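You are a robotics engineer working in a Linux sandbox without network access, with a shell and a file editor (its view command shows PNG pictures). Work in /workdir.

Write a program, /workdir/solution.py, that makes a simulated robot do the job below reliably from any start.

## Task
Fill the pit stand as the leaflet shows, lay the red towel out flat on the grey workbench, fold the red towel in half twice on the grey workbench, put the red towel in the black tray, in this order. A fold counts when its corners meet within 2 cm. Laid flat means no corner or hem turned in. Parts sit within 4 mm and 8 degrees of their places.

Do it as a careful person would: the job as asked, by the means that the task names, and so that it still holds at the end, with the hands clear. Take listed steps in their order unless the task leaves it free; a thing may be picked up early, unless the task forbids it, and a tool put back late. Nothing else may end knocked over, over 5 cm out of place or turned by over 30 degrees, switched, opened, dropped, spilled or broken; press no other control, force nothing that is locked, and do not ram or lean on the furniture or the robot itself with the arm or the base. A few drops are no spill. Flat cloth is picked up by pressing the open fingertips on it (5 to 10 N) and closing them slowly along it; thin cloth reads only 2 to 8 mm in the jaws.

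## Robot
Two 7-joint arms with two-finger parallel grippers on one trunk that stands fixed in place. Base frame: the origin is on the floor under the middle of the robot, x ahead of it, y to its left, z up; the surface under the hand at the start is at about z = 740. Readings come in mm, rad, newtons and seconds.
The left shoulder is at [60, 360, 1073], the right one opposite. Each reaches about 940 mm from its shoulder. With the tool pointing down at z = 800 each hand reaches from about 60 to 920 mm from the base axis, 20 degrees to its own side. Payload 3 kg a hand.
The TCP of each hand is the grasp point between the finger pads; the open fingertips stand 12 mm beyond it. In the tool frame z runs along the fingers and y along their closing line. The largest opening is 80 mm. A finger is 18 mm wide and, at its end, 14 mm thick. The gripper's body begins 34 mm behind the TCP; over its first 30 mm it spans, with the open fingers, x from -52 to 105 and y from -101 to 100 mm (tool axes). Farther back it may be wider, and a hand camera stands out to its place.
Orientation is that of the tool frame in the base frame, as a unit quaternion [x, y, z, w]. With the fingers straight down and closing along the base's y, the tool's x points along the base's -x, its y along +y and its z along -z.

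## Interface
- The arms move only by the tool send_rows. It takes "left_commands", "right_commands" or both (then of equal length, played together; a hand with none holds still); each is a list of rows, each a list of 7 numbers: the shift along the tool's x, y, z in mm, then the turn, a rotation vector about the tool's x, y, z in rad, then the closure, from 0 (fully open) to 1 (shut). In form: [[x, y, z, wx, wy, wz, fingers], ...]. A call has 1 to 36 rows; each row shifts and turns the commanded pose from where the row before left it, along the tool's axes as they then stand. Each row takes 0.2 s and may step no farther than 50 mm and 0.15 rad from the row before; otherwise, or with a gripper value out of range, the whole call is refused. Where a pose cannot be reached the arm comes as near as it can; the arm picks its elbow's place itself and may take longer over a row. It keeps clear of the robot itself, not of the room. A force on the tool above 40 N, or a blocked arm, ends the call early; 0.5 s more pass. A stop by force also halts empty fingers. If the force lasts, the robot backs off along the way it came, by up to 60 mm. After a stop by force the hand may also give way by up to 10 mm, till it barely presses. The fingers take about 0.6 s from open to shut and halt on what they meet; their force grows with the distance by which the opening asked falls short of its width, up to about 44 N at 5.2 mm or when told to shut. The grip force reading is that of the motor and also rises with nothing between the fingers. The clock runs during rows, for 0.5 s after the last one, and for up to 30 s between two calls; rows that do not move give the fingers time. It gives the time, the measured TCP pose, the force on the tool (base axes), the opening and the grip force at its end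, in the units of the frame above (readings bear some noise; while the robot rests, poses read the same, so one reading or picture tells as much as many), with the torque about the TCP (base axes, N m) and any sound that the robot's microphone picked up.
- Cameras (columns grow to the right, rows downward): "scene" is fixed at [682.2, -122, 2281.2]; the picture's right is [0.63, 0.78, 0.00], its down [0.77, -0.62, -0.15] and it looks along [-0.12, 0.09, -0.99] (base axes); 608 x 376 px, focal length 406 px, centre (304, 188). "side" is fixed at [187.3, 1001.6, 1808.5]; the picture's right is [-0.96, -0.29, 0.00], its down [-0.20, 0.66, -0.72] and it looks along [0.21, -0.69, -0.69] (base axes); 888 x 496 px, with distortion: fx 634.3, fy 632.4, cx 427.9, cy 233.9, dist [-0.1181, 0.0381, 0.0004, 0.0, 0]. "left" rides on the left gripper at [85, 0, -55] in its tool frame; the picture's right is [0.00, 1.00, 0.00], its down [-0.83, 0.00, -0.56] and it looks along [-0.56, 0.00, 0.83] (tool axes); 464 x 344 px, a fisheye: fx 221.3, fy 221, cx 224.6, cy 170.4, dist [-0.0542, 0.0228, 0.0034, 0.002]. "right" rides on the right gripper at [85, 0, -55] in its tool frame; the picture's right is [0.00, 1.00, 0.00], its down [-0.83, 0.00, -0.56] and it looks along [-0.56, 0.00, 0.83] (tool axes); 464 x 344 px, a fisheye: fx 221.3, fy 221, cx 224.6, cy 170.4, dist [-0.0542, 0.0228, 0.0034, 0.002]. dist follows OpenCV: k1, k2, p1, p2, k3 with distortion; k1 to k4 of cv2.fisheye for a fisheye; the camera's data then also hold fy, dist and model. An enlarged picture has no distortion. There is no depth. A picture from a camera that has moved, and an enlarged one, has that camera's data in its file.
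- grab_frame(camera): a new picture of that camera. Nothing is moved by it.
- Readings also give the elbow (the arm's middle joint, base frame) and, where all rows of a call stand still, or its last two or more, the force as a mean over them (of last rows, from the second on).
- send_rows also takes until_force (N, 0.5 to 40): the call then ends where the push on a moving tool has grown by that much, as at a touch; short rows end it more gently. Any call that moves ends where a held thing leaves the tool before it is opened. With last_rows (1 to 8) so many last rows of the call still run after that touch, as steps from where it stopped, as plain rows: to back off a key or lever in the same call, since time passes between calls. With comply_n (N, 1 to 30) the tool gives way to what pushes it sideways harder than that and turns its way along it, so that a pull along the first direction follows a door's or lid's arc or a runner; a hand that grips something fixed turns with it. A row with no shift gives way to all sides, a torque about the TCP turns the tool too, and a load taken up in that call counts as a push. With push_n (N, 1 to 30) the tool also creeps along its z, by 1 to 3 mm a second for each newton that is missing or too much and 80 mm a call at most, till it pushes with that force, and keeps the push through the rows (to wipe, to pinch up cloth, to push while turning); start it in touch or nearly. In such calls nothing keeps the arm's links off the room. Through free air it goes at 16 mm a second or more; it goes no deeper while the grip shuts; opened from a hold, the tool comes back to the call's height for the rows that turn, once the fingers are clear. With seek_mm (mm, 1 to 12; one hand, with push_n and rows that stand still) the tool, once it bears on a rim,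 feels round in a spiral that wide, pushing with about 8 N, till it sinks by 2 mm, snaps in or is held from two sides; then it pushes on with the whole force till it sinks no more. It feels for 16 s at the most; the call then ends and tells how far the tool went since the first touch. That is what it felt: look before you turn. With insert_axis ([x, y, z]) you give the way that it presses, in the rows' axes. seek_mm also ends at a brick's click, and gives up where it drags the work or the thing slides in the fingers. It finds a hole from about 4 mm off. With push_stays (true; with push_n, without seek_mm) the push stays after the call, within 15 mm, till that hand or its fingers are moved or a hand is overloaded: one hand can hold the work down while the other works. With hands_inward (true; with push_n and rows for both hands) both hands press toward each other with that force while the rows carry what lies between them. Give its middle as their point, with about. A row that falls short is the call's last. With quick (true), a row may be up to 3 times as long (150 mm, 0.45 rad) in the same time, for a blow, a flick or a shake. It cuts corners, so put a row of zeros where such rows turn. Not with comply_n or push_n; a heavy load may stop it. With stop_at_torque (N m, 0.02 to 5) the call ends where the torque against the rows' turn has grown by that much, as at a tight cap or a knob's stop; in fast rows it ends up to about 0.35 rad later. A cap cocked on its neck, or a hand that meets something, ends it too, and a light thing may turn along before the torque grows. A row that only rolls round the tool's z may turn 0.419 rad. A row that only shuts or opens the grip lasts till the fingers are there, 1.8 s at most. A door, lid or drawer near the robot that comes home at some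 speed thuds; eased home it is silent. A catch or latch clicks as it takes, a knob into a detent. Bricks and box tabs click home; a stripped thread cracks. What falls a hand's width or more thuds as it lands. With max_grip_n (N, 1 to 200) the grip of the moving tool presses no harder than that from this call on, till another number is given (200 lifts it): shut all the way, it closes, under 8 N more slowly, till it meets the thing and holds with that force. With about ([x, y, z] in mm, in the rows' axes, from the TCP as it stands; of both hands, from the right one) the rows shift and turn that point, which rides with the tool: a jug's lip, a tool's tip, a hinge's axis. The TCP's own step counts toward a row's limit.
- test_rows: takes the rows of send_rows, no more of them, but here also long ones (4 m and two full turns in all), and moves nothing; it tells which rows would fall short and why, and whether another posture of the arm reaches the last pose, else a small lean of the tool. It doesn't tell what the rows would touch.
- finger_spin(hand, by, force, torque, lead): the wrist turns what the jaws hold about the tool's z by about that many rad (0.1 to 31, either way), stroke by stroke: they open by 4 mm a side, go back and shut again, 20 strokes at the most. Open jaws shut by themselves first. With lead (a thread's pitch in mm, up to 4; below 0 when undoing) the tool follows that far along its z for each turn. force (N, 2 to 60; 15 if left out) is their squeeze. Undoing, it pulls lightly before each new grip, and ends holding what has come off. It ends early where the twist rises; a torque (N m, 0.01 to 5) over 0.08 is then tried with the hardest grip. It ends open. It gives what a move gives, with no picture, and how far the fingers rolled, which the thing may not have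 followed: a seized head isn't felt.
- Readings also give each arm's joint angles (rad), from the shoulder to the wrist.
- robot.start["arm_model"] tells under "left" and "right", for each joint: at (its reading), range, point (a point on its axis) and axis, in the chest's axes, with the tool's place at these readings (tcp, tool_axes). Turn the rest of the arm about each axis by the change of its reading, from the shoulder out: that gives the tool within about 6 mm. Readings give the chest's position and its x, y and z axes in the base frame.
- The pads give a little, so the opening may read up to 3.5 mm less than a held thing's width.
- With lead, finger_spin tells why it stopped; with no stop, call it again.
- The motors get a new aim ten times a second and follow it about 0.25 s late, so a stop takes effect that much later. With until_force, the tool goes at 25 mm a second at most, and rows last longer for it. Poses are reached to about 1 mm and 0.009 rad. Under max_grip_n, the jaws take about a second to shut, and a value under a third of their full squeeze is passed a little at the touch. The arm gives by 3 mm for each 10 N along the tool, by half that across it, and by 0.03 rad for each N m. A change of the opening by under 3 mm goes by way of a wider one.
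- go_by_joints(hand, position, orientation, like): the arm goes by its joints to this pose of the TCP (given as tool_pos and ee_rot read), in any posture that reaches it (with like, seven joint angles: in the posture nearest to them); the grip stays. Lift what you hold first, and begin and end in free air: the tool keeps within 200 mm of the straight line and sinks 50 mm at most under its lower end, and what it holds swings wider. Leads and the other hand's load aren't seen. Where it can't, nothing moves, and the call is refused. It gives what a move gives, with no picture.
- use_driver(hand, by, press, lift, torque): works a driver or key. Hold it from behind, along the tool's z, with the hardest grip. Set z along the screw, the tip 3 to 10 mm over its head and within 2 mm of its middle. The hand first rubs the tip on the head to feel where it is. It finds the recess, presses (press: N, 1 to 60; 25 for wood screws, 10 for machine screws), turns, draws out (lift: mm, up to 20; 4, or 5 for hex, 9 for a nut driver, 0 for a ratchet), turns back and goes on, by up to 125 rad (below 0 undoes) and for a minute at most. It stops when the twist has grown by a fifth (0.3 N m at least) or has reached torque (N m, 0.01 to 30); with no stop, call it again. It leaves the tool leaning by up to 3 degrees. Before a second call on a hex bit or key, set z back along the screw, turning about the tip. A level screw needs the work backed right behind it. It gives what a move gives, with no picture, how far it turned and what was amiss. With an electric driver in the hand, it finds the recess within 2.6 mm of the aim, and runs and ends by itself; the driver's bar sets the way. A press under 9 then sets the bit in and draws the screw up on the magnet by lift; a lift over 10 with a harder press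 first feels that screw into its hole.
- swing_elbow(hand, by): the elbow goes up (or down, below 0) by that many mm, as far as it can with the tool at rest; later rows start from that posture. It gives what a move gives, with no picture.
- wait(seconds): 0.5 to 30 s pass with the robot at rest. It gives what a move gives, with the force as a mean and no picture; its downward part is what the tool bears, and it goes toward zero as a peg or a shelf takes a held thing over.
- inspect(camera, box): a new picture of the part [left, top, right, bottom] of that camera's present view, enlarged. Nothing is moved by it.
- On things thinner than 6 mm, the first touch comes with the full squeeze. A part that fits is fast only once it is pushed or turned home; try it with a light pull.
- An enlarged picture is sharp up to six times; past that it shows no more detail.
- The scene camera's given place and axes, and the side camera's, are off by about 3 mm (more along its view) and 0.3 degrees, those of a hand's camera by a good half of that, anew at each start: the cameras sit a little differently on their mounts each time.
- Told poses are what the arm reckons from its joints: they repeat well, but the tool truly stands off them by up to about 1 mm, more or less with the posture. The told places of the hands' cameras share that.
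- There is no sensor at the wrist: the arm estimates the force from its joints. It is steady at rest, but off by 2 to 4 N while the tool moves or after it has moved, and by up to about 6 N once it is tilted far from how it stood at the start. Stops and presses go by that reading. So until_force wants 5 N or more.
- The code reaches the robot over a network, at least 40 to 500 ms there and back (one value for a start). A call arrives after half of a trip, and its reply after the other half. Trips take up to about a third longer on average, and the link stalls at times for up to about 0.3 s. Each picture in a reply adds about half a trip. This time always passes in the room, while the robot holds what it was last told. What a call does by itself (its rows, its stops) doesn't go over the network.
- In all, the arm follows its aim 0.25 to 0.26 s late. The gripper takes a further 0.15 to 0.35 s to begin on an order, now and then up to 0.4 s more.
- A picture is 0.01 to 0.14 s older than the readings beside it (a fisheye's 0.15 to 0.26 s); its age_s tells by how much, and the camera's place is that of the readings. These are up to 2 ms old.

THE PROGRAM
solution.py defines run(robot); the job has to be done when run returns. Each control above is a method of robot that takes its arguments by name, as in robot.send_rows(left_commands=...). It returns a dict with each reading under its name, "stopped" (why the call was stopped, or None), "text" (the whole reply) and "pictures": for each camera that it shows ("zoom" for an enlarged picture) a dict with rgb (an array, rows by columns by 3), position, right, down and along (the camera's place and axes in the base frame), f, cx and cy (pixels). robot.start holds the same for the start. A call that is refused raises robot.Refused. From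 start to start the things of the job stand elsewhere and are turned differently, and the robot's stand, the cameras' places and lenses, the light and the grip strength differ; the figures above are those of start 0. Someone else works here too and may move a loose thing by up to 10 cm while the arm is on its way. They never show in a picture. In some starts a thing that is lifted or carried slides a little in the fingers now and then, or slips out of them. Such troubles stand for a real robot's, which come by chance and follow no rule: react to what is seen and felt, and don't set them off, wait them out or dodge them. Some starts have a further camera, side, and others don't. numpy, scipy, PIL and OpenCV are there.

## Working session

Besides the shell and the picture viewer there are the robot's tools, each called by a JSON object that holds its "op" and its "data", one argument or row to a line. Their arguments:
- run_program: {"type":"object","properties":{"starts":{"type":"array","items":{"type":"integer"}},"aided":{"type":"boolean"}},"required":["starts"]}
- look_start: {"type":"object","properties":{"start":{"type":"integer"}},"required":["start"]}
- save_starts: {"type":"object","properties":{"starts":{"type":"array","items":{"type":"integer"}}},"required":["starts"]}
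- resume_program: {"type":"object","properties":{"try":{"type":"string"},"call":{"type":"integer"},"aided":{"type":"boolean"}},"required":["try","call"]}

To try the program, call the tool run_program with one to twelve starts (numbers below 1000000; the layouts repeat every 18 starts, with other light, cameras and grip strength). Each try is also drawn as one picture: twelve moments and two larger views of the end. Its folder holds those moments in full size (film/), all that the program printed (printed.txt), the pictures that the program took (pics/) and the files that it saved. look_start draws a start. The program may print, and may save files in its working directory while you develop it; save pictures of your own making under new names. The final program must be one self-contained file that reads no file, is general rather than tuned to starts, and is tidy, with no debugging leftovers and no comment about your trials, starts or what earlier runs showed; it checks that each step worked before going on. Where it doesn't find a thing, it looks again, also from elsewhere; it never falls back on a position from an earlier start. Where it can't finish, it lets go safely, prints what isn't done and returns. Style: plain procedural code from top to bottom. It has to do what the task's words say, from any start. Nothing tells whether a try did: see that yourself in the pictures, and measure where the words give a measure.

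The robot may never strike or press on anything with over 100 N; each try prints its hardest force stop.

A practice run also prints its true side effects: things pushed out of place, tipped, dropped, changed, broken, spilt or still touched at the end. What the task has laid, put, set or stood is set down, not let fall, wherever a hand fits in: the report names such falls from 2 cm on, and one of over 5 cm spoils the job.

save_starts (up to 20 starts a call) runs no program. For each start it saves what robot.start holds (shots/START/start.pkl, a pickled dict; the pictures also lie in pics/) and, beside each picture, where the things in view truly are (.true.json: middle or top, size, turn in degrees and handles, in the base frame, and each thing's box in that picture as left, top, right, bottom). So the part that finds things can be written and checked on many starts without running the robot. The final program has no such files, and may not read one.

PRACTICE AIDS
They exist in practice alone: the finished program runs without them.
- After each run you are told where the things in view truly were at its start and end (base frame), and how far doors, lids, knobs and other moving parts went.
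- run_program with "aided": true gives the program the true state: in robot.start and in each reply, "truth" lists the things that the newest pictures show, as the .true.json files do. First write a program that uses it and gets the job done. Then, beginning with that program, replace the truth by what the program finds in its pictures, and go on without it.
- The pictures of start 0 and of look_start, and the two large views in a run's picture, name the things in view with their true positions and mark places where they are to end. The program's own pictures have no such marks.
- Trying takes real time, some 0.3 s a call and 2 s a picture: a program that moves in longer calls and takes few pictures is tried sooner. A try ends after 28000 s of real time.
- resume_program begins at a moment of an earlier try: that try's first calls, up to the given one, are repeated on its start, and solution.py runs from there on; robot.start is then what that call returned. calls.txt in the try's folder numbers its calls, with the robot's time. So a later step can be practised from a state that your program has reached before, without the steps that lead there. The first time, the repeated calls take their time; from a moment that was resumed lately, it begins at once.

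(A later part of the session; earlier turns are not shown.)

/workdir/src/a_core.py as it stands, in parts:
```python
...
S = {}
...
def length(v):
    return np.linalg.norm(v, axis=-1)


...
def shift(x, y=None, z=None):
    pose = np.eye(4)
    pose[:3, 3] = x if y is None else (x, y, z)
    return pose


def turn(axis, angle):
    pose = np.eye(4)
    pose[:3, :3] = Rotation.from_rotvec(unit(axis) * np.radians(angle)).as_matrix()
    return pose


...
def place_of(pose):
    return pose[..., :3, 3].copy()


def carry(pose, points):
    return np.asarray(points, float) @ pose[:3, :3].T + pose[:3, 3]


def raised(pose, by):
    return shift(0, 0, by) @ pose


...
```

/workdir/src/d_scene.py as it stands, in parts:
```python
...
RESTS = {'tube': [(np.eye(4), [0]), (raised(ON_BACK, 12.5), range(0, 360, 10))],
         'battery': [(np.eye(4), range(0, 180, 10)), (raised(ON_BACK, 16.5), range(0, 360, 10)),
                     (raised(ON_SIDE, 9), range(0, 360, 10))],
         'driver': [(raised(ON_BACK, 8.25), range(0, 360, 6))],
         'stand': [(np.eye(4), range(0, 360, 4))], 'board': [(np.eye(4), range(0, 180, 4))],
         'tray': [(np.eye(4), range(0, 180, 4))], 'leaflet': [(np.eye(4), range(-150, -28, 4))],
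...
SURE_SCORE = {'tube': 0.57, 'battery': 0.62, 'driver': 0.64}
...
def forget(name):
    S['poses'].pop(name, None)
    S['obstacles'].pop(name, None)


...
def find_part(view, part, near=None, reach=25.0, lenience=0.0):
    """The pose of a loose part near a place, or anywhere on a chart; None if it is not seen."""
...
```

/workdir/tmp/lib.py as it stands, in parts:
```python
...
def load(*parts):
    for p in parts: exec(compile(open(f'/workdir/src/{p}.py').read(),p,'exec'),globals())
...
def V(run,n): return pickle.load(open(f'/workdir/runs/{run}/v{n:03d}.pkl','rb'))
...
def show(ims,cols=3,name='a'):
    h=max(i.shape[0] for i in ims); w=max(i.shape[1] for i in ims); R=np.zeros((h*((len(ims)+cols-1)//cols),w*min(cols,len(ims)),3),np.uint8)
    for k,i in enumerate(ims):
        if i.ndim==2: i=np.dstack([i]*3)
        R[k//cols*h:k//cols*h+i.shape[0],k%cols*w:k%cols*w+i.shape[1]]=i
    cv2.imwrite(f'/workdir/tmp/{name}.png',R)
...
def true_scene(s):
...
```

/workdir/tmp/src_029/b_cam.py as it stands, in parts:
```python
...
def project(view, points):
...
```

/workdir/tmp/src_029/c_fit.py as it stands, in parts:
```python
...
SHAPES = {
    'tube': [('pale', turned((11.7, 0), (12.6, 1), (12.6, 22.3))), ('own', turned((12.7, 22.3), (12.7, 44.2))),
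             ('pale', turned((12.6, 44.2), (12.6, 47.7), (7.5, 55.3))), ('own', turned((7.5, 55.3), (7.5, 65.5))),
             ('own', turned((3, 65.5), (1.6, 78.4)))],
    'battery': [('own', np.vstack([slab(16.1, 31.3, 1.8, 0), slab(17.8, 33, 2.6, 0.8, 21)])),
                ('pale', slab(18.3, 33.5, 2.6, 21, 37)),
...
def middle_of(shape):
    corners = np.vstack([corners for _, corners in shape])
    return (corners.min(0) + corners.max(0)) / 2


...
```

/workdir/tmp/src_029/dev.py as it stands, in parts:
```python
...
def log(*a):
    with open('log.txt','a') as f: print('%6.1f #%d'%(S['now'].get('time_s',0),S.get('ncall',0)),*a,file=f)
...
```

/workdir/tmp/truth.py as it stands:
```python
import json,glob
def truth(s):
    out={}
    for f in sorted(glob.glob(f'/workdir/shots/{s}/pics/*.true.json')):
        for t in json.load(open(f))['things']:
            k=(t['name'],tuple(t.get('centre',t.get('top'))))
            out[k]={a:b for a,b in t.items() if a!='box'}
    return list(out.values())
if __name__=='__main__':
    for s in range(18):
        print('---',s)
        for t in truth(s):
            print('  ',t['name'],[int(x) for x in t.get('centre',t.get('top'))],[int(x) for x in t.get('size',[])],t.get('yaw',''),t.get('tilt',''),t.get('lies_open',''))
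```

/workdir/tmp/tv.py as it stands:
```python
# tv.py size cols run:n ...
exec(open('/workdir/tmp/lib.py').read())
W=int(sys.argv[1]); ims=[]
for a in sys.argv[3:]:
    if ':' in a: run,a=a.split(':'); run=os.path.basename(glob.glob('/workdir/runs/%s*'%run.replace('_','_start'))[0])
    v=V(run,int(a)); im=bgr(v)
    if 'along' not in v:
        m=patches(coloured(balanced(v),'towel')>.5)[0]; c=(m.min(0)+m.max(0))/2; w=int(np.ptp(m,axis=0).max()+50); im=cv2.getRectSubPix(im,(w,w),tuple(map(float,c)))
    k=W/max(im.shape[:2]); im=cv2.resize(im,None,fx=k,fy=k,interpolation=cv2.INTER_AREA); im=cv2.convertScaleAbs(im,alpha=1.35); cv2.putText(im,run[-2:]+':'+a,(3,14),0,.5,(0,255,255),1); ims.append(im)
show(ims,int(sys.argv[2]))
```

```bash
cd /workdir && tmp/lg 031_start80 548 900 | head -60; cat tmp/lib.py; cat > tmp/tr.py <<'E'
import sys,pickle,glob,numpy as np
run,name=sys.argv[1],sys.argv[2]; last=None
for f in sorted(glob.glob('/workdir/runs/%s/v*.pkl'%run)):
    v=pickle.load(open(f,'rb'))
    cur=[(np.round(t['centre']).astype(int).tolist(),round(t.get('tilt',0))) for t in v['truth'] or [] if name in t['name']]
    if cur and cur!=last: print(v['n'],v['camera'],v['now']['time_s'],cur); last=cur
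E
python3 tmp/tr.py 031_start80 silver
```

```text
 548.2 #278 >> go_by_joints heard: thud
 548.2 #278 >> go_by_joints stopped (left hand): the held thing left the tool
 548.2 #278 TROUBLE stopped (left hand): the held thing left the tool
76 560.8 #296 find silver driver 10 scene 0.67 (([379.5, 253.2, 748.3]), ([-0.4, -0.9, 0. ]))
77 586.2 #300 find silver driver 10 right 0.63 (([366.2, 271.1, 748.3]), ([-0., 1., 0.]))
78 593.2 #303 find silver driver 10 right 0.61 (([378. , 255.6, 748.3]), ([-0.4, -0.9, 0. ]))
79 600.4 #306 find silver driver 10 right 0.64 (([365.7, 269.6, 748.3]), ([-0., 1., 0.]))
80 607.5 #309 find silver driver 10 right 0.63 (([377.8, 255.6, 748.3]), ([-0.3, -0.9, 0. ]))
81 614.7 #312 find silver driver 10 right 0.63 (([365.6, 269.9, 748.3]), ([-0., 1., 0.]))
82 622.1 #315 find silver driver 10 right 0.63 (([377.9, 255.5, 748.3]), ([-0.3, -0.9, 0. ]))
83 629.2 #318 find silver driver 10 right 0.63 (([365.7, 269.4, 748.3]), ([-0., 1., 0.]))
84 636.4 #321 find silver driver 10 right 0.63 (([377.9, 256.1, 748.3]), ([-0.3, -0.9, 0. ]))
85 643.6 #324 find silver driver 10 right 0.63 (([365.9, 270.6, 748.3]), ([-0., 1., 0.]))
86 650.7 #327 find silver driver 10 right 0.62 (([377.7, 255.9, 748.3]), ([-0.3, -0.9, 0. ]))
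87 657.9 #330 find silver driver 10 right 0.64 (([365.7, 278.1, 748.3]), ([-0., 1., 0.]))
88 665.2 #333 find silver driver 10 right 0.61 (([377.8, 255.2, 748.3]), ([-0.3, -0.9, 0. ]))
89 672.3 #336 find silver driver 10 right 0.63 (([365.9, 271.2, 748.3]), ([-0., 1., 0.]))
90 679.4 #339 find silver driver 10 right 0.62 (([378. , 256. , 748.3]), ([-0.3, -0.9, 0. ]))
91 686.5 #342 find silver driver 10 right 0.64 (([365.8, 270.9, 748.3]), ([-0., 1., 0.]))
92 693.6 #345 find silver driver 10 right 0.63 (([377.9, 255.9, 748.3]), ([-0.3, -0.9, 0. ]))
93 700.8 #348 find silver driver 10 right 0.64 (([365.4, 269.2, 748.3]), ([-0., 1., 0.]))
94 707.9 #351 find silver driver 10 right 0.62 (([377.9, 256. , 748.3]), ([-0.3, -0.9, 0. ]))
95 715.0 #354 find silver driver 10 right 0.63 (([365.6, 270. , 748.3]), ([-0., 1., 0.]))
96 722.1 #357 find silver driver 10 right 0.63 (([378. , 255.9, 748.3]), ([-0.3, -0.9, 0. ]))
97 729.3 #360 find silver driver 10 right 0.62 (([380.2, 255.1, 748.3]), ([-0.4, -0.9, 0. ]))
98 737.2 #365 held right [0.7, 0.68, 0.69, 0.7, 0.67] w 17.4 [43.3 -2. 10.6] [-57.2 0.3 -3.7] err -4.6 -1.3 3.7 / -3
98 743.4 #366 >> go_by_joints heard: thud, thud
98 743.4 #366 >> go_by_joints stopped (right hand): the held thing left the tool
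98 743.4 #366 TROUBLE stopped (right hand): the held thing left the tool
99 749.2 #381 find silver driver 10 scene 0.71 (([501.1, 23.2, 748.3]), ([0.5, 0.9, 0. ]))
100 770.1 #383 find silver driver 10 right 0.64 (([502.9, 21.9, 748.3]), ([0.6, 0.8, 0. ]))
101 777.9 #388 held right [0.79, 0.8, 0.7, 0.79, 0.69] w 17.4 [42.5 0.3 4.2] [-57.3 -0.4 -0.1] err -1.7 -0.7 0.6 / 0
101 783.1 #389 >> go_by_joints heard: thud
101 783.1 #389 >> go_by_joints stopped (right hand): the held thing left the tool
101 783.1 #389 TROUBLE stopped (right hand): the held thing left the tool
102 788.0 #404 find silver driver 10 scene 0.65 (([365.5, 456.7, 748.3]), ([ 0., -1., 0.]))
102 788.0 #404 TROUBLE no hand can get at the silver driver 10
102 788.0 #404 TROUBLE no hand can get at the silver driver 10
102 788.0 #404 TROUBLE no hand can get at the silver driver 10
102 788.0 #404 TROUBLE no hand can get at the silver driver 10
102 788.0 #404 TROUBLE no hand can get at the silver driver 10
104 815.1 #408 sits 0.95 red tube 1
105 815.1 #409 sits 0.95 yellow tube 2
106 815.1 #410 sits 0.95 green tube 3
107 815.1 #411 sits 0.95 black battery 4
108 815.1 #412 sits 0.96 black battery 5
109 815.1 #413 sits 0.72 purple driver 6
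110 815.1 #414 sits 0.76 orange driver 7
111 815.1 #415 sits 0.79 teal driver 8
112 815.1 #416 sits 0.79 pink driver 9
112 815.1 #416 TROUBLE no hand can get at the silver driver 10
112 820.7 #417 TROUBLE no hand can get at the silver driver 10
112 820.7 #417 TROUBLE no hand can get at the silver driver 10
112 820.7 #417 TROUBLE no hand can get at the silver driver 10
112 820.7 #417 TROUBLE no hand can get at the silver driver 10
112 820.7 #417 TROUBLE no hand can get at the silver driver 10
112 820.7 #417 TROUBLE no hand can get at the silver driver 10
112 820.7 #417 TROUBLE no hand can get at the silver driver 10
112 820.7 #417 DONE
import pickle,time,json,sys,glob,os
sys.path.insert(0,'/workdir/tmp')
from truth import truth
def load(*parts):
    for p in parts: exec(compile(open(f'/workdir/src/{p}.py').read(),p,'exec'),globals())
load('a_core','b_cam')
np.set_printoptions(precision=2,suppress=True,linewidth=200)
def V(run,n): return pickle.load(open(f'/workdir/runs/{run}/v{n:03d}.pkl','rb'))
def rect(v,pose,xr,yr,res):
    xs=np.arange(xr[0],xr[1],res)+res/2; ys=np.arange(yr[1],yr[0],-res)-res/2
    g=np.stack(list(np.meshgrid(xs,ys))+[np.zeros((len(ys),len(xs)))],-1)
    return sample(v['rgb'],project(v,carry(pose,g)))[:,:,::-1].copy()
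def grid(im,xr,yr,res,step=10):
    for x in range(int(np.ceil(xr[0]/step))*step,int(xr[1])+1,step):
        c=int((x-xr[0])/res); cv2.line(im,(c,0),(c,6),(0,255,255),1); cv2.putText(im,str(x),(c-8,18),0,.33,(0,255,255),1)
        for y in range(int(np.ceil(yr[0]/step))*step,int(yr[1])+1,step): cv2.circle(im,(c,int((yr[1]-y)/res)),1,(0,255,255),-1)
    for y in range(int(np.ceil(yr[0]/step))*step,int(yr[1])+1,step):
        r=int((yr[1]-y)/res); cv2.putText(im,str(y),(0,r+4),0,.33,(0,255,255),1)
    return im
def show(ims,cols=3,name='a'):
    h=max(i.shape[0] for i in ims); w=max(i.shape[1] for i in ims); R=np.zeros((h*((len(ims)+cols-1)//cols),w*min(cols,len(ims)),3),np.uint8)
    for k,i in enumerate(ims):
        if i.ndim==2: i=np.dstack([i]*3)
        R[k//cols*h:k//cols*h+i.shape[0],k%cols*w:k%cols*w+i.shape[1]]=i
    cv2.imwrite(f'/workdir/tmp/{name}.png',R)
load('c_fit')
RUNS=['014_start18']+[os.path.basename(r) for r in sorted(glob.glob('/workdir/runs/015*'))]
class Rb: Refused=KeyError
def begin(run):
    r=Rb(); r.start=pickle.load(open(f'/workdir/runs/{run}/start.pkl','rb')); prepare(r); read_cameras(); return truth(int(run.split('start')[1])%18)
def draw(im,v,shape,pose,col=(0,255,255),k=1):
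    for u in project(v,outline(v,shape,pose)[0]): cv2.circle(im,tuple((((u+.5)*k-.5)*16).astype(int)),6,col,-1,cv2.LINE_AA,4)
    return im
def bgr(v,k=1): return cv2.resize(v['rgb'][:,:,::-1],None,fx=k,fy=k,interpolation=cv2.INTER_AREA if k<1 else cv2.INTER_CUBIC)
os.system('rm -f /workdir/tmp/a.png')
load('d_scene')

def whole(r):
    a,b=V(r,1),V(r,9); v=dict(a); v['rgb']=np.hstack([a['rgb'][:,:720],b['rgb'][50:,250:]]); return v

def true_scene(s):
    r=Rb(); r.start=pickle.load(open(f'/workdir/shots/{s}/start.pkl','rb')); prepare(r); read_cameras(); T=truth(s); list_parts()
    b=np.array([t for t in T if t['name']=='grey workbench'][0]['top'])
    note('bench','bench',shift(b)); note('board','board',shift(b+[-140,250,0])@turn(UP,90))
    lf=[t for t in T if 'leaflet' in t['name']] or [{'centre':b+[160,160,0],'yaw':-90}]
    note('leaflet','leaflet',shift(at_height(lf[0]['centre'],740))@turn(UP,lf[0]['yaw'])@shift(0,-96.5,0))
    t=[t for t in T if t['name']=='pit stand'][0]; note('stand','stand',shift(at_height(t['centre'],740))@turn(UP,t['yaw']))
    t=[t for t in T if t['name']=='towel tray'][0]; note('tray','tray',shift(at_height(t['top'],740))@turn(UP,t['yaw']))
    left=list(T)
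    for p in S['parts']:
        t=[t for t in left if p['kind'] in t['name'] and (p['colour'] in t['name'] or p['kind']=='battery')][0]; left.remove(t)
        R=turn(UP,t['yaw'])
        if t['tilt']>45: R=R@(turn([1,0,0],-90) if t['centre'][2]>750 else turn([0,1,0],90))
        note(p['name'],p['kind'],shift(t['centre'])@R@shift(-middle_of(SHAPES[p['kind']])))
    return T
def put_arm(hand,q):
    P=tool_poses(hand,np.array([q]))[0]; S['now'].update({hand+'_joint angles':list(q),hand+'_tool_pos':P[:3,3],hand+'_ee_rot':Rotation.from_matrix(P[:3,:3]).as_quat()})
def fake_park(hand):
    place = shoulder(hand) + {'left': (130, 330, -60), 'right': (330, 20, -40)}[hand]
    put_arm(hand,ways_to_do(hand,[{'poses':[pointing_down(place,heading(place-shoulder(hand))+180)],'cost':0}],80)[0]['joints'][0])
load('e_stand'); log=lambda *a:None
def cal_from_start():
    global look
    old=look; look=lambda h,p: dict(present_view(h),camera=h)
    for h in HANDS: calibrate(h)
    look=old
def VC(run,n):
    v=V(run,n); S['now'].update(v['now']); return dict(v,pose=camera_pose(v)@shift(S['drift'][v['camera']])) if 'along' in v else v
def fake_look(h,pts):
    w=present_view(h); eye=place_of(w['pose']); v=dict(camera=h,pose=frame(eye,w['pose'][:3,1],np.mean(pts,0)-eye),f=300.,cx=232.,cy=232.)
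    v['rgb']=sample(w['rgb'],project(w,eye+100*rays(v,np.dstack(np.meshgrid(np.arange(464),np.arange(464)))))); return v
def cal_from_start():
    global look
    old=look; look=fake_look
    for h in HANDS: calibrate(h)
    look=old
def VV(run,n):
    v=V(run,n); S['now'].update(v['now']); return v
def true_stand(v):
    t=[t for t in v['truth'] if t['name']=='pit stand'][0]; return shift(at_height(t['centre'],740))@turn(UP,t['yaw'])
1 left 0.0 [([598, 292, 754], 90)]
75 left 542.7 [([600, 288, 880], 90)]
76 scene 560.8 [([377, 257, 748], 90)]
98 right 737.2 [([380, 257, 874], 89)]
99 scene 749.2 [([503, 24, 748], 90)]
101 right 777.9 [([503, 24, 874], 90)]
102 scene 788.0 [([515, 93, 786], 180)]
```

```bash
cd /workdir && tmp/lg 031_start87 143 300 PART | cut -c1-170 | head -40; python3 tmp/tr.py 031_start87 green; grep -E "^(7[0-9]) " runs/031_start87/joints.txt | cut -c1-100; python3 tmp/tv.py 420 3 031_87:1 22 23 24
```

```text
 143.1 #59 plan [((22.2), 'left', None, 'green tube 3', -40, True)]
18 150.0 #61 find green tube 3 left 0.76 (([671.4, 329.6, 752.5]), ([1. , 0.2, 0. ]))
18 156.0 #63 >> send_rows stopped in row 9 (left hand): touch
18 156.0 #63 TROUBLE the hand met something on its way down to the green tube 3
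18 157.9 #64 plan [((21.7), 'left', None, 'green tube 3', -40, True)]
19 162.9 #66 find green tube 3 left 0.96 (([671.4, 328.7, 752.5]), ([1. , 0.2, 0. ]))
19 168.8 #68 >> send_rows stopped in row 9 (left hand): touch
19 168.8 #68 TROUBLE the hand met something on its way down to the green tube 3
19 170.7 #69 plan [((2.7), 'left', None, 'black battery 4', None, None), ((4.4), 'right', None, 'black battery for hole 4', None, None)]
20 177.2 #71 find black battery 4 left 1.00 (([648.3, 235.8, 769. ]), ([0., 0., 1.]))
21 187.9 #76 held left [0.97, 0.97, 0.97, 0.97, 0.97] w 32.8 [-1.1 -0.3 44.9] [ -0.3 0.1 -57.3] err -0.6 -0.3 0.7 / 1
21 200.4 #80 >> send_rows stopped in row 8 (left hand): touch
21 204.0 #82 plan [((18.1), 'left', 'right', 180, 0, True)]
22 214.4 #85 find green tube 3 left 0.97 (([671.5, 328. , 752.5]), ([1. , 0.2, 0. ]))
22 220.5 #87 >> send_rows stopped in row 10 (left hand): touch
22 220.5 #87 TROUBLE the hand met something on its way down to the green tube 3
22 222.6 #88 plan [((18.9), 'left', 'right', 180, 0, True)]
23 227.6 #90 find green tube 3 left 0.97 (([671.5, 328. , 752.5]), ([1. , 0.2, 0. ]))
23 233.6 #92 >> send_rows stopped in row 10 (left hand): touch
23 233.6 #92 TROUBLE the hand met something on its way down to the green tube 3
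23 235.5 #93 plan [((20.5), 'left', 'right', 0, 0, True)]
24 244.4 #95 find green tube 3 left 0.91 (([671.4, 325.3, 752.5]), ([1. , 0.1, 0. ]))
24 250.6 #97 >> send_rows stopped in row 10 (left hand): touch
24 250.6 #97 TROUBLE the hand met something on its way down to the green tube 3
24 252.6 #98 plan [((18.9), 'left', 'right', 180, 0, True)]
25 261.2 #100 find green tube 3 left 0.99 (([671.5, 327.8, 752.5]), ([1. , 0.2, 0. ]))
25 267.2 #102 >> send_rows stopped in row 10 (left hand): touch
25 267.2 #102 TROUBLE the hand met something on its way down to the green tube 3
25 269.2 #103 plan [((18.9), 'left', 'right', 180, 0, True)]
26 273.9 #105 find green tube 3 left 0.95 (([671.2, 327.8, 752.5]), ([1. , 0.2, 0. ]))
26 280.0 #107 >> send_rows stopped in row 10 (left hand): touch
26 280.0 #107 TROUBLE the hand met something on its way down to the green tube 3
26 281.9 #108 plan [((20.2), 'left', 'right', 180, 0, True)]
27 286.7 #110 find green tube 3 left 0.98 (([671.6, 327.7, 752.5]), ([1. , 0.2, 0. ]))
27 292.6 #112 >> send_rows stopped in row 10 (left hand): touch
27 292.6 #112 TROUBLE the hand met something on its way down to the green tube 3
27 294.5 #113 plan [((4.9), 'left', 'left', 180, -12, None)]
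28 297.2 #115 find black battery 4 left 0.98 (([510.4, 480.2, 769. ]), ([0., 0., 1.]))
1 left 0.0 [([670, 334, 753], 90)]
19 left 162.9 [([671, 328, 753], 90)]
24 left 244.4 [([672, 328, 753], 90)]
28 left 297.2 [([672, 327, 753], 90)]
101 left 899.3 [([672, 325, 753], 90)]
70 177.2 go_b [0.17, 0.37, 0.04, 2.01, -0.03, 0.76, -0.09] [651, 235, 911] 32.0 1 [0.06, -0.65, -0.0
72 180.5 send [0.2, 0.54, 0.0, 2.02, -0.0, 0.59, -0.1] [648, 235, 822] 46.0 0 [0.06, -0.65, -0.0, 2.
73 183.4 send [0.21, 0.62, 0.0, 2.0, -0.01, 0.52, -0.1] [648, 236, 784] 46.0 1 [0.06, -0.65, -0.0, 2
74 185.8 send [0.21, 0.62, 0.0, 2.0, -0.01, 0.52, -0.1] [648, 236, 784] 32.8 1 [0.06, -0.65, -0.0, 2
75 187.9 send [0.2, 0.36, 0.01, 2.02, -0.0, 0.76, -0.11] [648, 236, 910] 32.8 1 [0.06, -0.65, -0.0, 
77 190.1 send [0.2, 0.3, 0.01, 2.0, -0.0, 0.85, -0.11] [648, 236, 950] 32.8 1 [0.06, -0.65, -0.0, 2.
78 196.1 go_b [-0.3, 0.04, 0.04, 2.5, 0.0, 0.61, -3.05] [511, 480, 910] 32.8 1 [0.06, -0.65, -0.0, 2
79 197.8 send [-0.3, 0.3, 0.04, 2.49, -0.02, 0.35, -3.04] [512, 480, 811] 32.8 0 [0.06, -0.65, -0.0,
```

View /workdir/tmp/a.png

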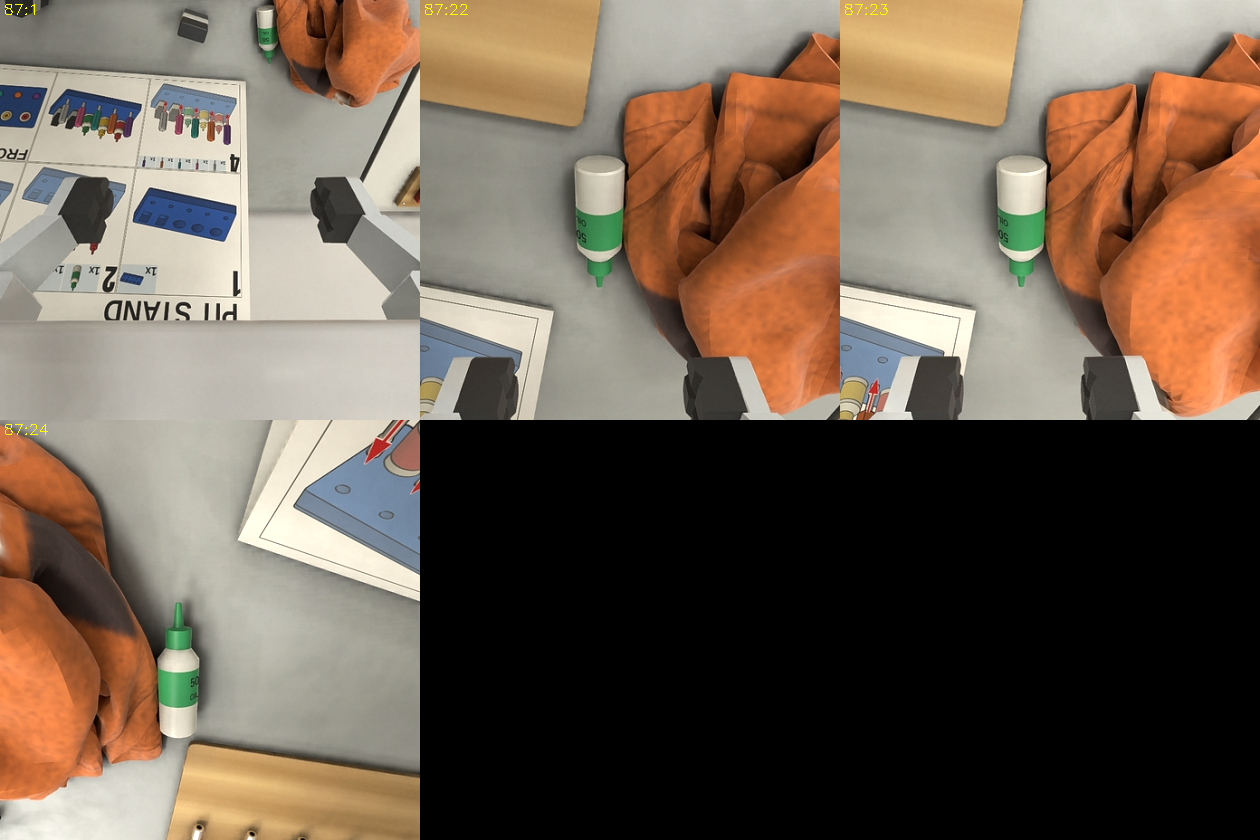

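```bash
cd /workdir && grep -E "^(63|68|87|92|97|102) " runs/031_start87/joints.txt | cut -c1-100; cat > tmp/u1.py <<'E'
exec(open('/workdir/tmp/lib.py').read())
for s in range(18):
    T=truth(s); b=[t for t in T if t['name']=='grey workbench'][0]['top']
    o=[(t['name'][:14],np.round(t['centre']).astype(int).tolist(),round(t['yaw'])) for t in T if ('tube' in t['name'] or 'battery' in t['name']) and t['tilt']>20]
    sh=[t for t in T if 'shirt' in t['name']]
    print(s,b[:2],o,'shirt',sh and np.round(sh[0].get('centre',sh[0].get('top'))).tolist())
E
cp tmp/a.png tmp/a0.png; python3 tmp/u1.py
```

```text
63 156.0 send [0.02, 1.0, -0.01, 1.31, 0.14, 1.51, 0.17] [648, 324, 760] 31.9 4 [0.06, -0.65, -0.0, 
68 168.8 send [0.02, 1.0, -0.0, 1.31, 0.13, 1.52, 0.15] [648, 324, 760] 31.9 4 [0.06, -0.65, -0.0, 2
87 220.5 send [0.07, 0.65, -0.01, 2.04, 0.0, 0.45, 0.24] [646, 324, 758] 32.8 1 [0.06, -0.65, -0.0, 
92 233.6 send [0.07, 0.65, -0.01, 2.03, 0.0, 0.46, 0.23] [647, 324, 758] 32.8 3 [0.06, -0.65, -0.0, 
97 250.6 send [0.02, 0.65, 0.04, 2.04, -0.06, 0.46, -2.94] [647, 323, 758] 32.8 2 [0.06, -0.65, -0.0
102 267.2 send [0.08, 0.65, -0.02, 2.03, 0.01, 0.46, 0.23] [647, 324, 758] 32.8 3 [0.06, -0.65, -0.0
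0 [720.0, -10.0] [] shirt []
1 [770.0, -60.0] [] shirt []
2 [770.0, 40.0] [] shirt []
3 [670.0, 90.0] [] shirt []
4 [720.0, -10.0] [] shirt []
5 [670.0, 40.0] [] shirt []
6 [670.0, 40.0] [] shirt []
7 [720.0, -10.0] [] shirt []
8 [770.0, 90.0] [] shirt []
9 [670.0, 40.0] [] shirt []
10 [670.0, 90.0] [] shirt []
11 [720.0, -10.0] [] shirt []
12 [770.0, 40.0] [('hard case batt', [702, 137, 756], 154)] shirt []
13 [670.0, -10.0] [] shirt []
14 [670.0, 90.0] [] shirt []
15 [670.0, -60.0] [('green oil tube', [670, 334, 753], -80)] shirt []
16 [720.0, -10.0] [('hard case batt', [704, 366, 749], 130)] shirt []
17 [670.0, -60.0] [] shirt []
```

```bash
cd /workdir && tmp/lg 031_start73 335 445 XXX | cut -c1-170 | head -30; grep -n -i "refus" runs/031_start7[345]/calls.txt runs/031_start88/calls.txt | cut -c1-420 | head -12; grep -c "no way there" runs/0*/log.txt | grep -v ":0"
```

```text
52 335.9 #175 sits 0.63 orange driver 7
52 335.9 #175 PART teal driver 8
52 335.9 #175 plan [((6.5), 'right', 'left', 180, 0, None), ((8.8), 'left', 'right', 180, 0, None)]
53 340.9 #177 find silver driver 10 right 0.73 (([599.6, 138.3, 754.3]), ([-1., 0., 0.]))
53 340.9 #177 find teal driver 8 right 0.91 (([598.7, 88.6, 754.3]), ([-1., -0., 0.]))
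54 348.8 #182 held right [0.87, 0.88, 0.67, 0.88, 0.64] w 17.4 [45.3 -0.2 3. ] [-57.3 -0.4 0.8] err 1.2 0.1 0.1 / 1
55 360.0 #187 held right [0.75, 0.76, 0.67, 0.74, 0.58] w 17.4 [42.2 -1.5 6.5] [-57.3 0.1 -0.9] err -1.3 -0.4 1.3 / -2
56 360.0 #188 taker [0.76, 0.76, 0.76, 0.75] err -1.3 -0.4 1.3 / -2 ['err -0.4 0.7 0.8 / -1', 'err 1.8 0.2 -0.2 / -1', 'err 3.7 -0.1 -0.9 / -1', 'err -0.2 0.7 0.7 / -1']
56 373.3 #195 TROUBLE go_by_joints was refused: it found no way there; nothing moved
56 383.6 #199 >> send_rows stopped in row 8 (left hand): touch
56 386.8 #201 PART teal driver 8
56 386.8 #201 plan [((5.3), 'right', 'left', 180, 0, None), ((8.6), 'left', 'right', 180, 0, None)]
57 398.8 #207 find teal driver 8 right 0.94 (([472. , -12. , 748.3]), ([0.8, 0.6, 0. ]))
57 398.8 #207 PART teal driver 8
57 398.8 #207 plan [((5.7), 'right', 'left', 180, 0, None), ((7.9), 'left', 'right', 180, 0, None)]
58 402.9 #210 find teal driver 8 right 0.94 (([472.2, -11.5, 748.3]), ([0.8, 0.6, 0. ]))
59 410.7 #215 held right [0.8, 0.8, 0.71, 0.68, 0.67] w 17.4 [47.7 -0.4 3.2] [-57.3 -0.4 0.2] err 0.6 -1.2 -0.2 / 1
60 424.7 #220 held right [0.7, 0.69, 0.7, 0.69, 0.51] w 17.4 [43.7 -1.2 11.1] [-57.2 0.2 -3.2] err -3.3 -0.6 3.9 / -3
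61 424.7 #221 taker [0.83, 0.82, 0.83, 0.83] err -3.3 -0.6 3.9 / -3 ['err -2.3 -0.2 1.8 / -0', 'err 0.7 0.5 0.5 / -0', 'err -0.8 0.1 1.2 / -0', 'err -2.5 -0.3 1.9 / -0']
61 438.0 #228 TROUBLE go_by_joints was refused: it found no way there; nothing moved
runs/018_start45/log.txt:2
runs/025_start40/log.txt:3
runs/025_start63/log.txt:1
runs/029_start69/log.txt:9
runs/029_start71/log.txt:8
runs/031_start73/log.txt:5
runs/031_start74/log.txt:1
runs/031_start75/log.txt:1
runs/031_start88/log.txt:1
```

```bash
cd /workdir && cat > tmp/u2.py <<'E'
import glob,re
for run in sorted(glob.glob('/workdir/runs/0[23]*')):
    try: L=open(run+'/log.txt').read().split('\n'); J={int(l.split()[0]):l.strip() for l in open(run+'/joints.txt')}
    except: continue
    last=None
    for l in L:
        if 'no way there' in l:
            c=int(l.split()[1][1:]); p=max(x for x in J if x<c); s=' '.join(J[p].split()[2:]).replace(', ',' ')
            if s!=last: print(run[-11:],c,s)
            last=s
E
python3 tmp/u2.py; sed -n 190,198p runs/031_start73/calls.txt | cut -c1-330; grep -E "^(16[0-9]|19[0-4]) " runs/031_start73/joints.txt | sed 's/, / /g'
```

```text
029_start69 209 go_b [0.98 -0.16 -0.09 2.64 -0.13 0.7 -2.6] [325 43 936] 25.7 1 [1.34 -0.48 0.04 2.8 0.02 0.82 -0.02] [130 -15 983] 31.5 1
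029_start69 227 go_b [0.98 -0.16 -0.09 2.64 -0.14 0.71 -2.59] [325 43 938] 25.7 1 [1.34 -0.48 0.04 2.8 0.02 0.82 -0.02] [130 -15 983] 31.5 1
029_start69 244 go_b [0.94 0.09 -0.07 2.31 -0.01 0.91 -2.71] [377 -7 937] 25.7 1 [1.34 -0.48 0.04 2.8 0.02 0.82 -0.02] [130 -15 983] 31.5 2
029_start69 262 go_b [0.7 0.0 0.16 2.74 -0.4 0.33 -2.35] [323 43 867] 25.7 2 [1.34 -0.48 0.04 2.8 0.02 0.82 -0.02] [130 -15 983] 31.5 2
029_start69 279 go_b [0.96 -0.16 -0.08 2.64 -0.13 0.7 0.54] [325 44 937] 25.7 1 [1.34 -0.48 0.04 2.8 0.02 0.82 -0.02] [130 -15 983] 31.5 2
029_start69 297 go_b [0.97 -0.16 -0.08 2.64 -0.13 0.7 0.55] [325 44 937] 25.7 0 [1.34 -0.48 0.04 2.8 0.02 0.82 -0.02] [130 -15 983] 31.5 1
029_start69 323 go_b [0.87 0.09 -0.01 2.3 -0.02 0.91 -2.7] [378 -10 936] 25.7 1 [1.34 -0.48 0.04 2.8 0.02 0.82 -0.02] [130 -15 983] 31.5 1
190 365.7 s send_rows
191 366.9 s send_rows
192 368.1 s send_rows
193 369.4 s send_rows
194 373.3 s go_by_joints
195 374.4 s send_rows
196 379.5 s go_by_joints
197 381.2 s send_rows
198 383.6 s send_rows
160 312.8 send [0.42 0.3 0.19 2.27 1.7 0.75 -2.46] [485 -30 905] 17.4 3 [0.41 0.1 0.16 2.41 0.99 0.55 -1.32] [486 -52 931] 16.1 2
161 314.0 send [0.42 0.3 0.19 2.28 1.71 0.75 -2.48] [485 -30 905] 35.6 4 [0.41 0.1 0.16 2.41 0.99 0.55 -1.32] [486 -52 930] 16.1 0
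162 315.2 send [0.34 0.14 0.14 2.4 1.59 0.84 -2.4] [485 30 942] 35.6 4 [0.41 0.1 0.16 2.41 0.99 0.55 -1.32] [486 -52 930] 16.1 0
163 316.1 send [0.34 0.12 0.14 2.4 1.57 0.84 -2.37] [485 30 951] 35.6 3 [0.41 0.1 0.16 2.41 0.99 0.55 -1.32] [486 -52 930] 16.1 0
164 318.1 go_b [-0.14 -0.1 0.06 2.52 1.04 0.87 -1.59] [527 311 976] 35.6 2 [0.41 0.1 0.16 2.41 0.99 0.55 -1.32] [486 -52 930] 16.1 1
165 320.1 go_b [-0.65 -0.31 0.02 2.64 0.52 0.89 -0.78] [412 557 994] 35.6 1 [0.41 0.1 0.16 2.41 0.99 0.55 -1.32] [486 -52 930] 16.1 1
166 322.0 go_b [-1.2 -0.53 0.0 2.75 0.01 0.92 -0.0] [190 690 1013] 35.6 2 [0.41 0.1 0.16 2.41 0.99 0.55 -1.32] [486 -52 930] 16.1 1
167 325.1 go_b [-1.2 -0.53 0.0 2.75 0.01 0.92 -0.0] [190 690 1013] 35.6 1 [1.05 0.83 0.02 1.13 -0.02 1.18 -0.33] [433 306 949] 15.9 0
190 365.7 send [0.46 0.16 0.28 2.36 1.82 0.32 -1.7] [474 -1 926] 32.5 3 [0.35 0.26 0.13 2.26 1.09 0.87 -2.28] [485 -30 905] 17.4 1
191 366.9 send [0.46 0.16 0.28 2.36 1.82 0.32 -1.7] [474 -2 926] 16.1 2 [0.35 0.26 0.13 2.26 1.09 0.87 -2.28] [485 -30 905] 17.4 2
192 368.1 send [0.46 0.16 0.28 2.36 1.82 0.32 -1.7] [474 -1 926] 16.1 3 [0.35 0.26 0.14 2.26 1.1 0.87 -2.3] [485 -30 905] 35.6 1
193 369.4 send [0.46 0.16 0.28 2.36 1.82 0.32 -1.7] [474 -1 926] 16.1 3 [0.29 0.15 0.08 2.27 0.98 1.0 -2.23] [502 -77 955] 35.6 2
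194 373.3 go_b [0.46 0.16 0.28 2.36 1.82 0.32 -1.7] [474 -2 926] 16.1 2 [0.05 -0.65 0.01 2.78 0.0 1.01 0.0] [390 -340 1033] 35.6 0Traceback (most recent call last):
  File "/workdir/tmp/u2.py", line 8, in <module>
    c=int(l.split()[1][1:]); p=max(x for x in J if x<c); s=' '.join(J[p].split()[2:]).replace(', ',' ')
ValueError: invalid literal for int() with base 10: 't'
```

```bash
cd /workdir && sed -n 92,215p src/c_fit.py; python3 tmp/tv.py 400 3 031_80:77 78 100
```

```text
RIMS = {'tube': ring(13.2, 0), 'battery': slab(19.2, 34.2, .5, 0), 'driver': ring(5.1, 0)}


def hull_of(pixels):
    """The corners of the pixels' convex hull, as indices, and the outward normals of its sides."""
    order = cv2.convexHull(pixels.astype(np.float32), returnPoints=False)[:, 0]
    along = unit(np.roll(pixels[order], -1, 0) - pixels[order])
    return order, along[:, ::-1] * (1, -1)


def covered(pixels, corners, margin):
    order, normals = hull_of(corners)
    return (pixels @ normals.T - (corners[order] * normals).sum(1)).max(-1) < margin


def far_to_near(view, shape, pose):
    eye = carry(inverse(pose), place_of(view['pose']))
    return sorted(shape, key=lambda piece: -abs(piece[1][:, 2].mean() - eye[2]) * (piece[0] != 'mark'))


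def outline(view, shape, pose, spacing=1.5):
    """Points on the edges that the shape shows in this pose, and their normals in the picture."""
    points, normals = np.zeros((0, 3)), np.zeros((0, 2))
    for paint, corners in far_to_near(view, shape, pose):
        corners = carry(pose, corners)
        pixels = project(view, corners)
        order, outward = hull_of(pixels)
        loop = corners[[*order, order[0]]]
        run = np.concatenate([[0], np.cumsum(length(np.diff(pixels[[*order, order[0]]], axis=0)))])
        stops = np.arange(1e-3, run[-1], spacing * pixels_per_mm(view, loop[0]))
        shown = ~covered(project(view, points), pixels, 0.3) | (paint == 'mark')
        points = np.vstack([points[shown], np.column_stack([np.interp(stops, run, c) for c in loop.T])])
        normals = np.vstack([normals[shown], outward[np.searchsorted(run, stops) - 1]])
    return points, normals


def pixels_per_mm(view, point):
    return view['f'] / max((point - place_of(view['pose'])) @ view['pose'][:3, 2], 30.0)


def middle_of(shape):
    corners = np.vstack([corners for _, corners in shape])
    return (corners.min(0) + corners.max(0)) / 2


# ---------------------------------------------------------------- finding a shape in a picture

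def features(view, colour, point, grain):
    """The view at so many mm a pixel, with maps of the colour, of paleness and of the edges' directions."""
    scale = min(1 / (grain * pixels_per_mm(view, point)), 1.0)
    image = cv2.resize(balanced(view), None, fx=scale, fy=scale, interpolation=cv2.INTER_AREA)
    across, down = slopes(image, 0.9)
    twice = np.dstack([(across ** 2 - down ** 2).sum(2), 2 * (across * down).sum(2)])
    seen = ndimage.minimum_filter(image.max(2), 9) > 0
    edges = twice * (seen / (length(twice) + 0.05 ** 2))[..., None]
    return dict(view, f=view['f'] * scale, cx=view['cx'] * scale, cy=view['cy'] * scale,
                maps=np.dstack([coloured(image, colour), coloured(image, 'pale'), edges]).astype(np.float32))


def template(view, shape, pose):
    """Weights for the feature maps that add up to 1 where the shape stands in this pose, and their corner."""
    points, normals = outline(view, shape, pose)
    pixels = project(view, points)
    corner = np.floor(pixels.min(0)).astype(int) - 5
    paints = np.zeros(np.ceil(pixels.max(0) - corner + 6).astype(int)[::-1], np.uint8)
    for paint, corners in far_to_near(view, shape, pose):
        if paint != 'mark':
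            hull = cv2.convexHull(((project(view, carry(pose, corners)) - corner) * 16).astype(np.int32))
            cv2.fillConvexPoly(paints, hull, 1 if paint == 'own' else 2, shift=4)
    own, pale = paints == 1, paints == 2
    around = ndimage.binary_dilation(own, iterations=4) & ~own
    weights = np.dstack([0.45 * own / max(own.sum(), 1) - 0.25 * around / max(around.sum(), 1),
                         0.15 * pale / max(pale.sum(), 1), 0 * own, 0 * own]).astype(np.float32)
    twice = np.column_stack([normals[:, 0] ** 2 - normals[:, 1] ** 2, 2 * normals.prod(1)])
    np.add.at(weights[..., 2:], tuple(np.round(pixels - corner).astype(int).T[::-1]), 0.6 * twice / len(twice))
    return weights, corner


def slide_to_match(view, shape, pose, reach):
    """Slides the pose level, by up to the reach, to where the shape matches best; gives score and pose."""
    middle = carry(pose, middle_of(shape))
    if (carry(inverse(view['pose']), middle)[2]) < 60:
        return -1.0, pose
    weights, corner = template(view, shape, pose)
    span = int(reach * pixels_per_mm(view, middle)) + 1
    window = cv2.warpAffine(view['maps'], np.column_stack([np.eye(2), span - corner]),
                            (weights.shape[1] + 2 * span, weights.shape[0] + 2 * span), flags=cv2.INTER_NEAREST)
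    _, score, _, best = cv2.minMaxLoc(cv2.matchTemplate(window, weights, cv2.TM_CCORR))
    return score, shift(on_level(view, project(view, middle) + best - span, middle[2]) - middle) @ pose


def search(view, shape, rests, around, reach, floor=lambda place: BENCH_Z):
    """The best score and pose for the shape near a place, in a view with feature maps.

    A rest is a pose in which the shape lies on the plane z = 0, and the headings to try it in.
    """
    def settled(pose, rest):
        return raised_to(pose, floor(carry(pose, middle_of(shape))) + rest[2, 3])

    tries = []
    for rest, headings in rests:
        rest = shift(carry(rest, middle_of(shape)) * (-1, -1, 0)) @ rest
        for angle in headings:
            pose = settled(shift(around) @ turn(UP, angle) @ rest, rest)
            tries.append((*slide_to_match(view, shape, pose, reach), rest))
    tries.sort(key=lambda entry: -entry[0])
    return max((slide_to_match(view, shape, settled(pose, rest), 10) for _, pose, rest in tries[:8]),
               key=lambda entry: entry[0])


def best_matches(view, shape, colour, poses, grain):
    """The three poses that match best, after each has slid across the line of sight."""
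    overhead = frame([0, 0, 0], [-1, 0, 0], -UP)
    to_overhead = overhead @ inverse(view['pose'])
    maps = dict(features(view, colour, carry(poses[0], middle_of(shape)), grain), pose=overhead)
    tries = sorted((slide_to_match(maps, shape, to_overhead @ pose, 8) for pose in poses), key=lambda entry: -entry[0])
    return [inverse(to_overhead) @ pose for _, pose in tries[:3]]


def refine(view, shape, pose, slack, spread=3.0, axes=np.eye(4), screens=()):
    """Fits the shape's edges to the picture; gives the pose and the share of them that is there.

    The slack tells how freely the pose may shift along and turn about the axes.
    Screens are convex things in front of the shape.
```

View /workdir/tmp/a.png

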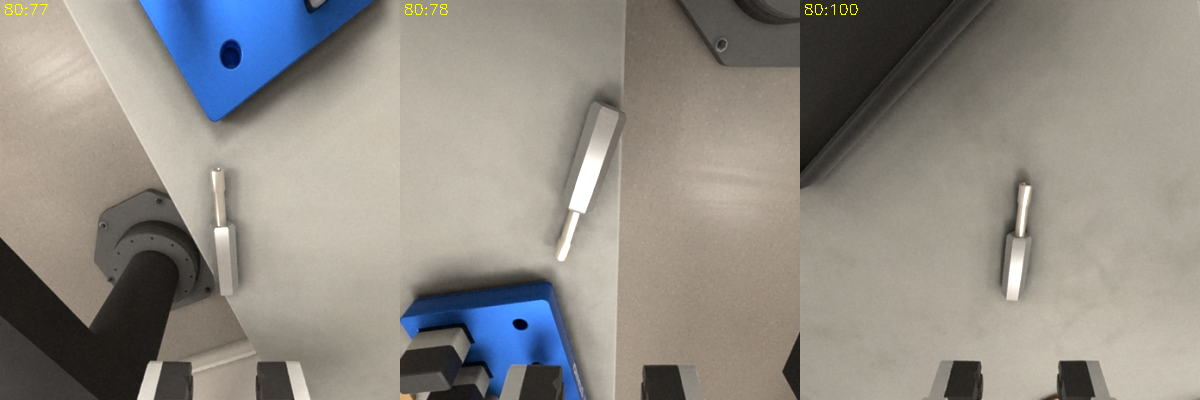

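```bash
cd /workdir && cat > tmp/u3.py <<'E'
exec(open('/workdir/tmp/lib.py').read())
_feat=features
MODE=[0]
def features(view,colour,point,grain):
    m=_feat(view,colour,point,grain)
    if MODE[0] and colour=='silver':
        scale=m['f']/view['f']
        image=cv2.resize(view['rgb'],None,fx=scale,fy=scale,interpolation=cv2.INTER_AREA)
        ground=cv2.medianBlur(image,51).astype(np.float32)
        odd=np.clip(np.abs(cv2.GaussianBlur(image,(0,0),.8)-ground).max(2)/(ground.mean(2)+10)/.06-MODE[0],0,1)
        odd=cv2.morphologyEx(odd,cv2.MORPH_CLOSE,np.ones((5,5)))
        m['maps'][...,0]=odd*m['maps'][...,1]
    S['maps']=m
    return m
RESTS['driver']=RESTS['driver']+[(raised(turn([1,0,0],180),91.5),range(0,60,20))]
SURE_SCORE.update(driver=-1)
cases=[('031_start80',n) for n in (74,76,77,78,99,100,102)]
for r in ['031_start73','031_start74','031_start75','031_start78','031_start82','031_start88','031_start89']:
    v=None;k=0
    for l in open(f'/workdir/runs/{r}/log.txt'):
        if ' view ' in l: v=int(l.split()[3])
        if 'find silver' in l and k<2: cases.append((r,v)); k+=1
ims=[]
for r,n in cases:
    true_scene(int(r[-2:])%18); v=V(r,n); p=S['parts'][9]; forget(p['name'])
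    t=[t for t in v['truth'] if 'silver' in t['name']]
    if not t: t=[t for k in range(n,0,-1) for t in V(r,k)['truth'] if 'silver' in t['name']] or [t for t in truth(int(r[-2:])%18) if 'silver' in t['name']]
    c=np.array(t[0]['centre']); o=[]
    for MODE[0] in (0,1.,1.6):
        near=None if 'along' not in v else c; p['not at']=[]
        a=find_part(v,p,near); s=S['score']; e=length(carry(a,middle_of(SHAPES['driver']))-c)
        o.append('%.2f e%.0f'%(s,e))
        if MODE[0]==1 and r[-2:]=='80':
            m=S['maps']; u=project(m,c).astype(int); ims.append(cv2.resize(cv2.getRectSubPix((m['maps'][...,0]*255).astype(np.uint8),(180,180),tuple(u.astype(float))),None,fx=1.3,fy=1.3))
        if near is None:
            p['not at']=[a@shift(x,y,0) for x in(-10,0,10) for y in (-10,0,10)]; b=find_part(v,p,near); o[-1]+=' (next %.2f %s)'%(S['score'],place_of(b).round()[:2])
    print(r,n,v['camera'],' | '.join(o))
show(ims,4)
E
OMP_NUM_THREADS=1 python3 tmp/u3.py
```

```text
Still running in the background as job /tmp/bash_jobs.1000/32effee73210 (pid 9503).
```

```bash
cat /tmp/bash_jobs.1000/32effee73210/std*; ps aux | grep python | head -5
```

```text
agent     9526  0.0  0.0   4320  2628 ?        S    23:47   0:00 grep python
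```

```bash
cd /workdir; kill -- -$(cat /tmp/bash_jobs.1000/32effee73210/pid); sed -i "s/for r in \['031_start73'.*/for r in ['031_start73','031_start88']:/; s/for MODE\[0\] in (0,1.,1.6):/for MODE[0] in ((0,1.,1.6) if 'along' in v else (1.,)):/" tmp/u3.py; OMP_NUM_THREADS=1 timeout 400 python3 -u tmp/u3.py
```

```text
031_start80 74 left 0.64 e3 | 0.68 e3 | 0.68 e3
031_start80 76 scene 0.70 e200 (next 0.69 [398. 295.])
031_start80 77 right 0.63 e18 | 0.71 e5 | 0.74 e5
031_start80 78 right 0.63 e2 | 0.71 e2 | 0.75 e2
031_start80 99 scene 0.70 e454 (next 0.68 [817. 430.])
031_start80 100 right 0.65 e2 | 0.75 e1 | 0.77 e1
031_start80 102 scene 0.70 e395 (next 0.67 [817. 433.])
031_start73 3 scene 0.91 e4 (next 0.70 [812. 181.])
031_start73 36 right 0.66 e3 | 0.80 e3 | 0.80 e3
031_start88 3 scene 0.95 e7 (next 0.75 [317. 310.])
031_start88 46 right 0.52 e4 | 0.68 e4 | 0.68 e4
```

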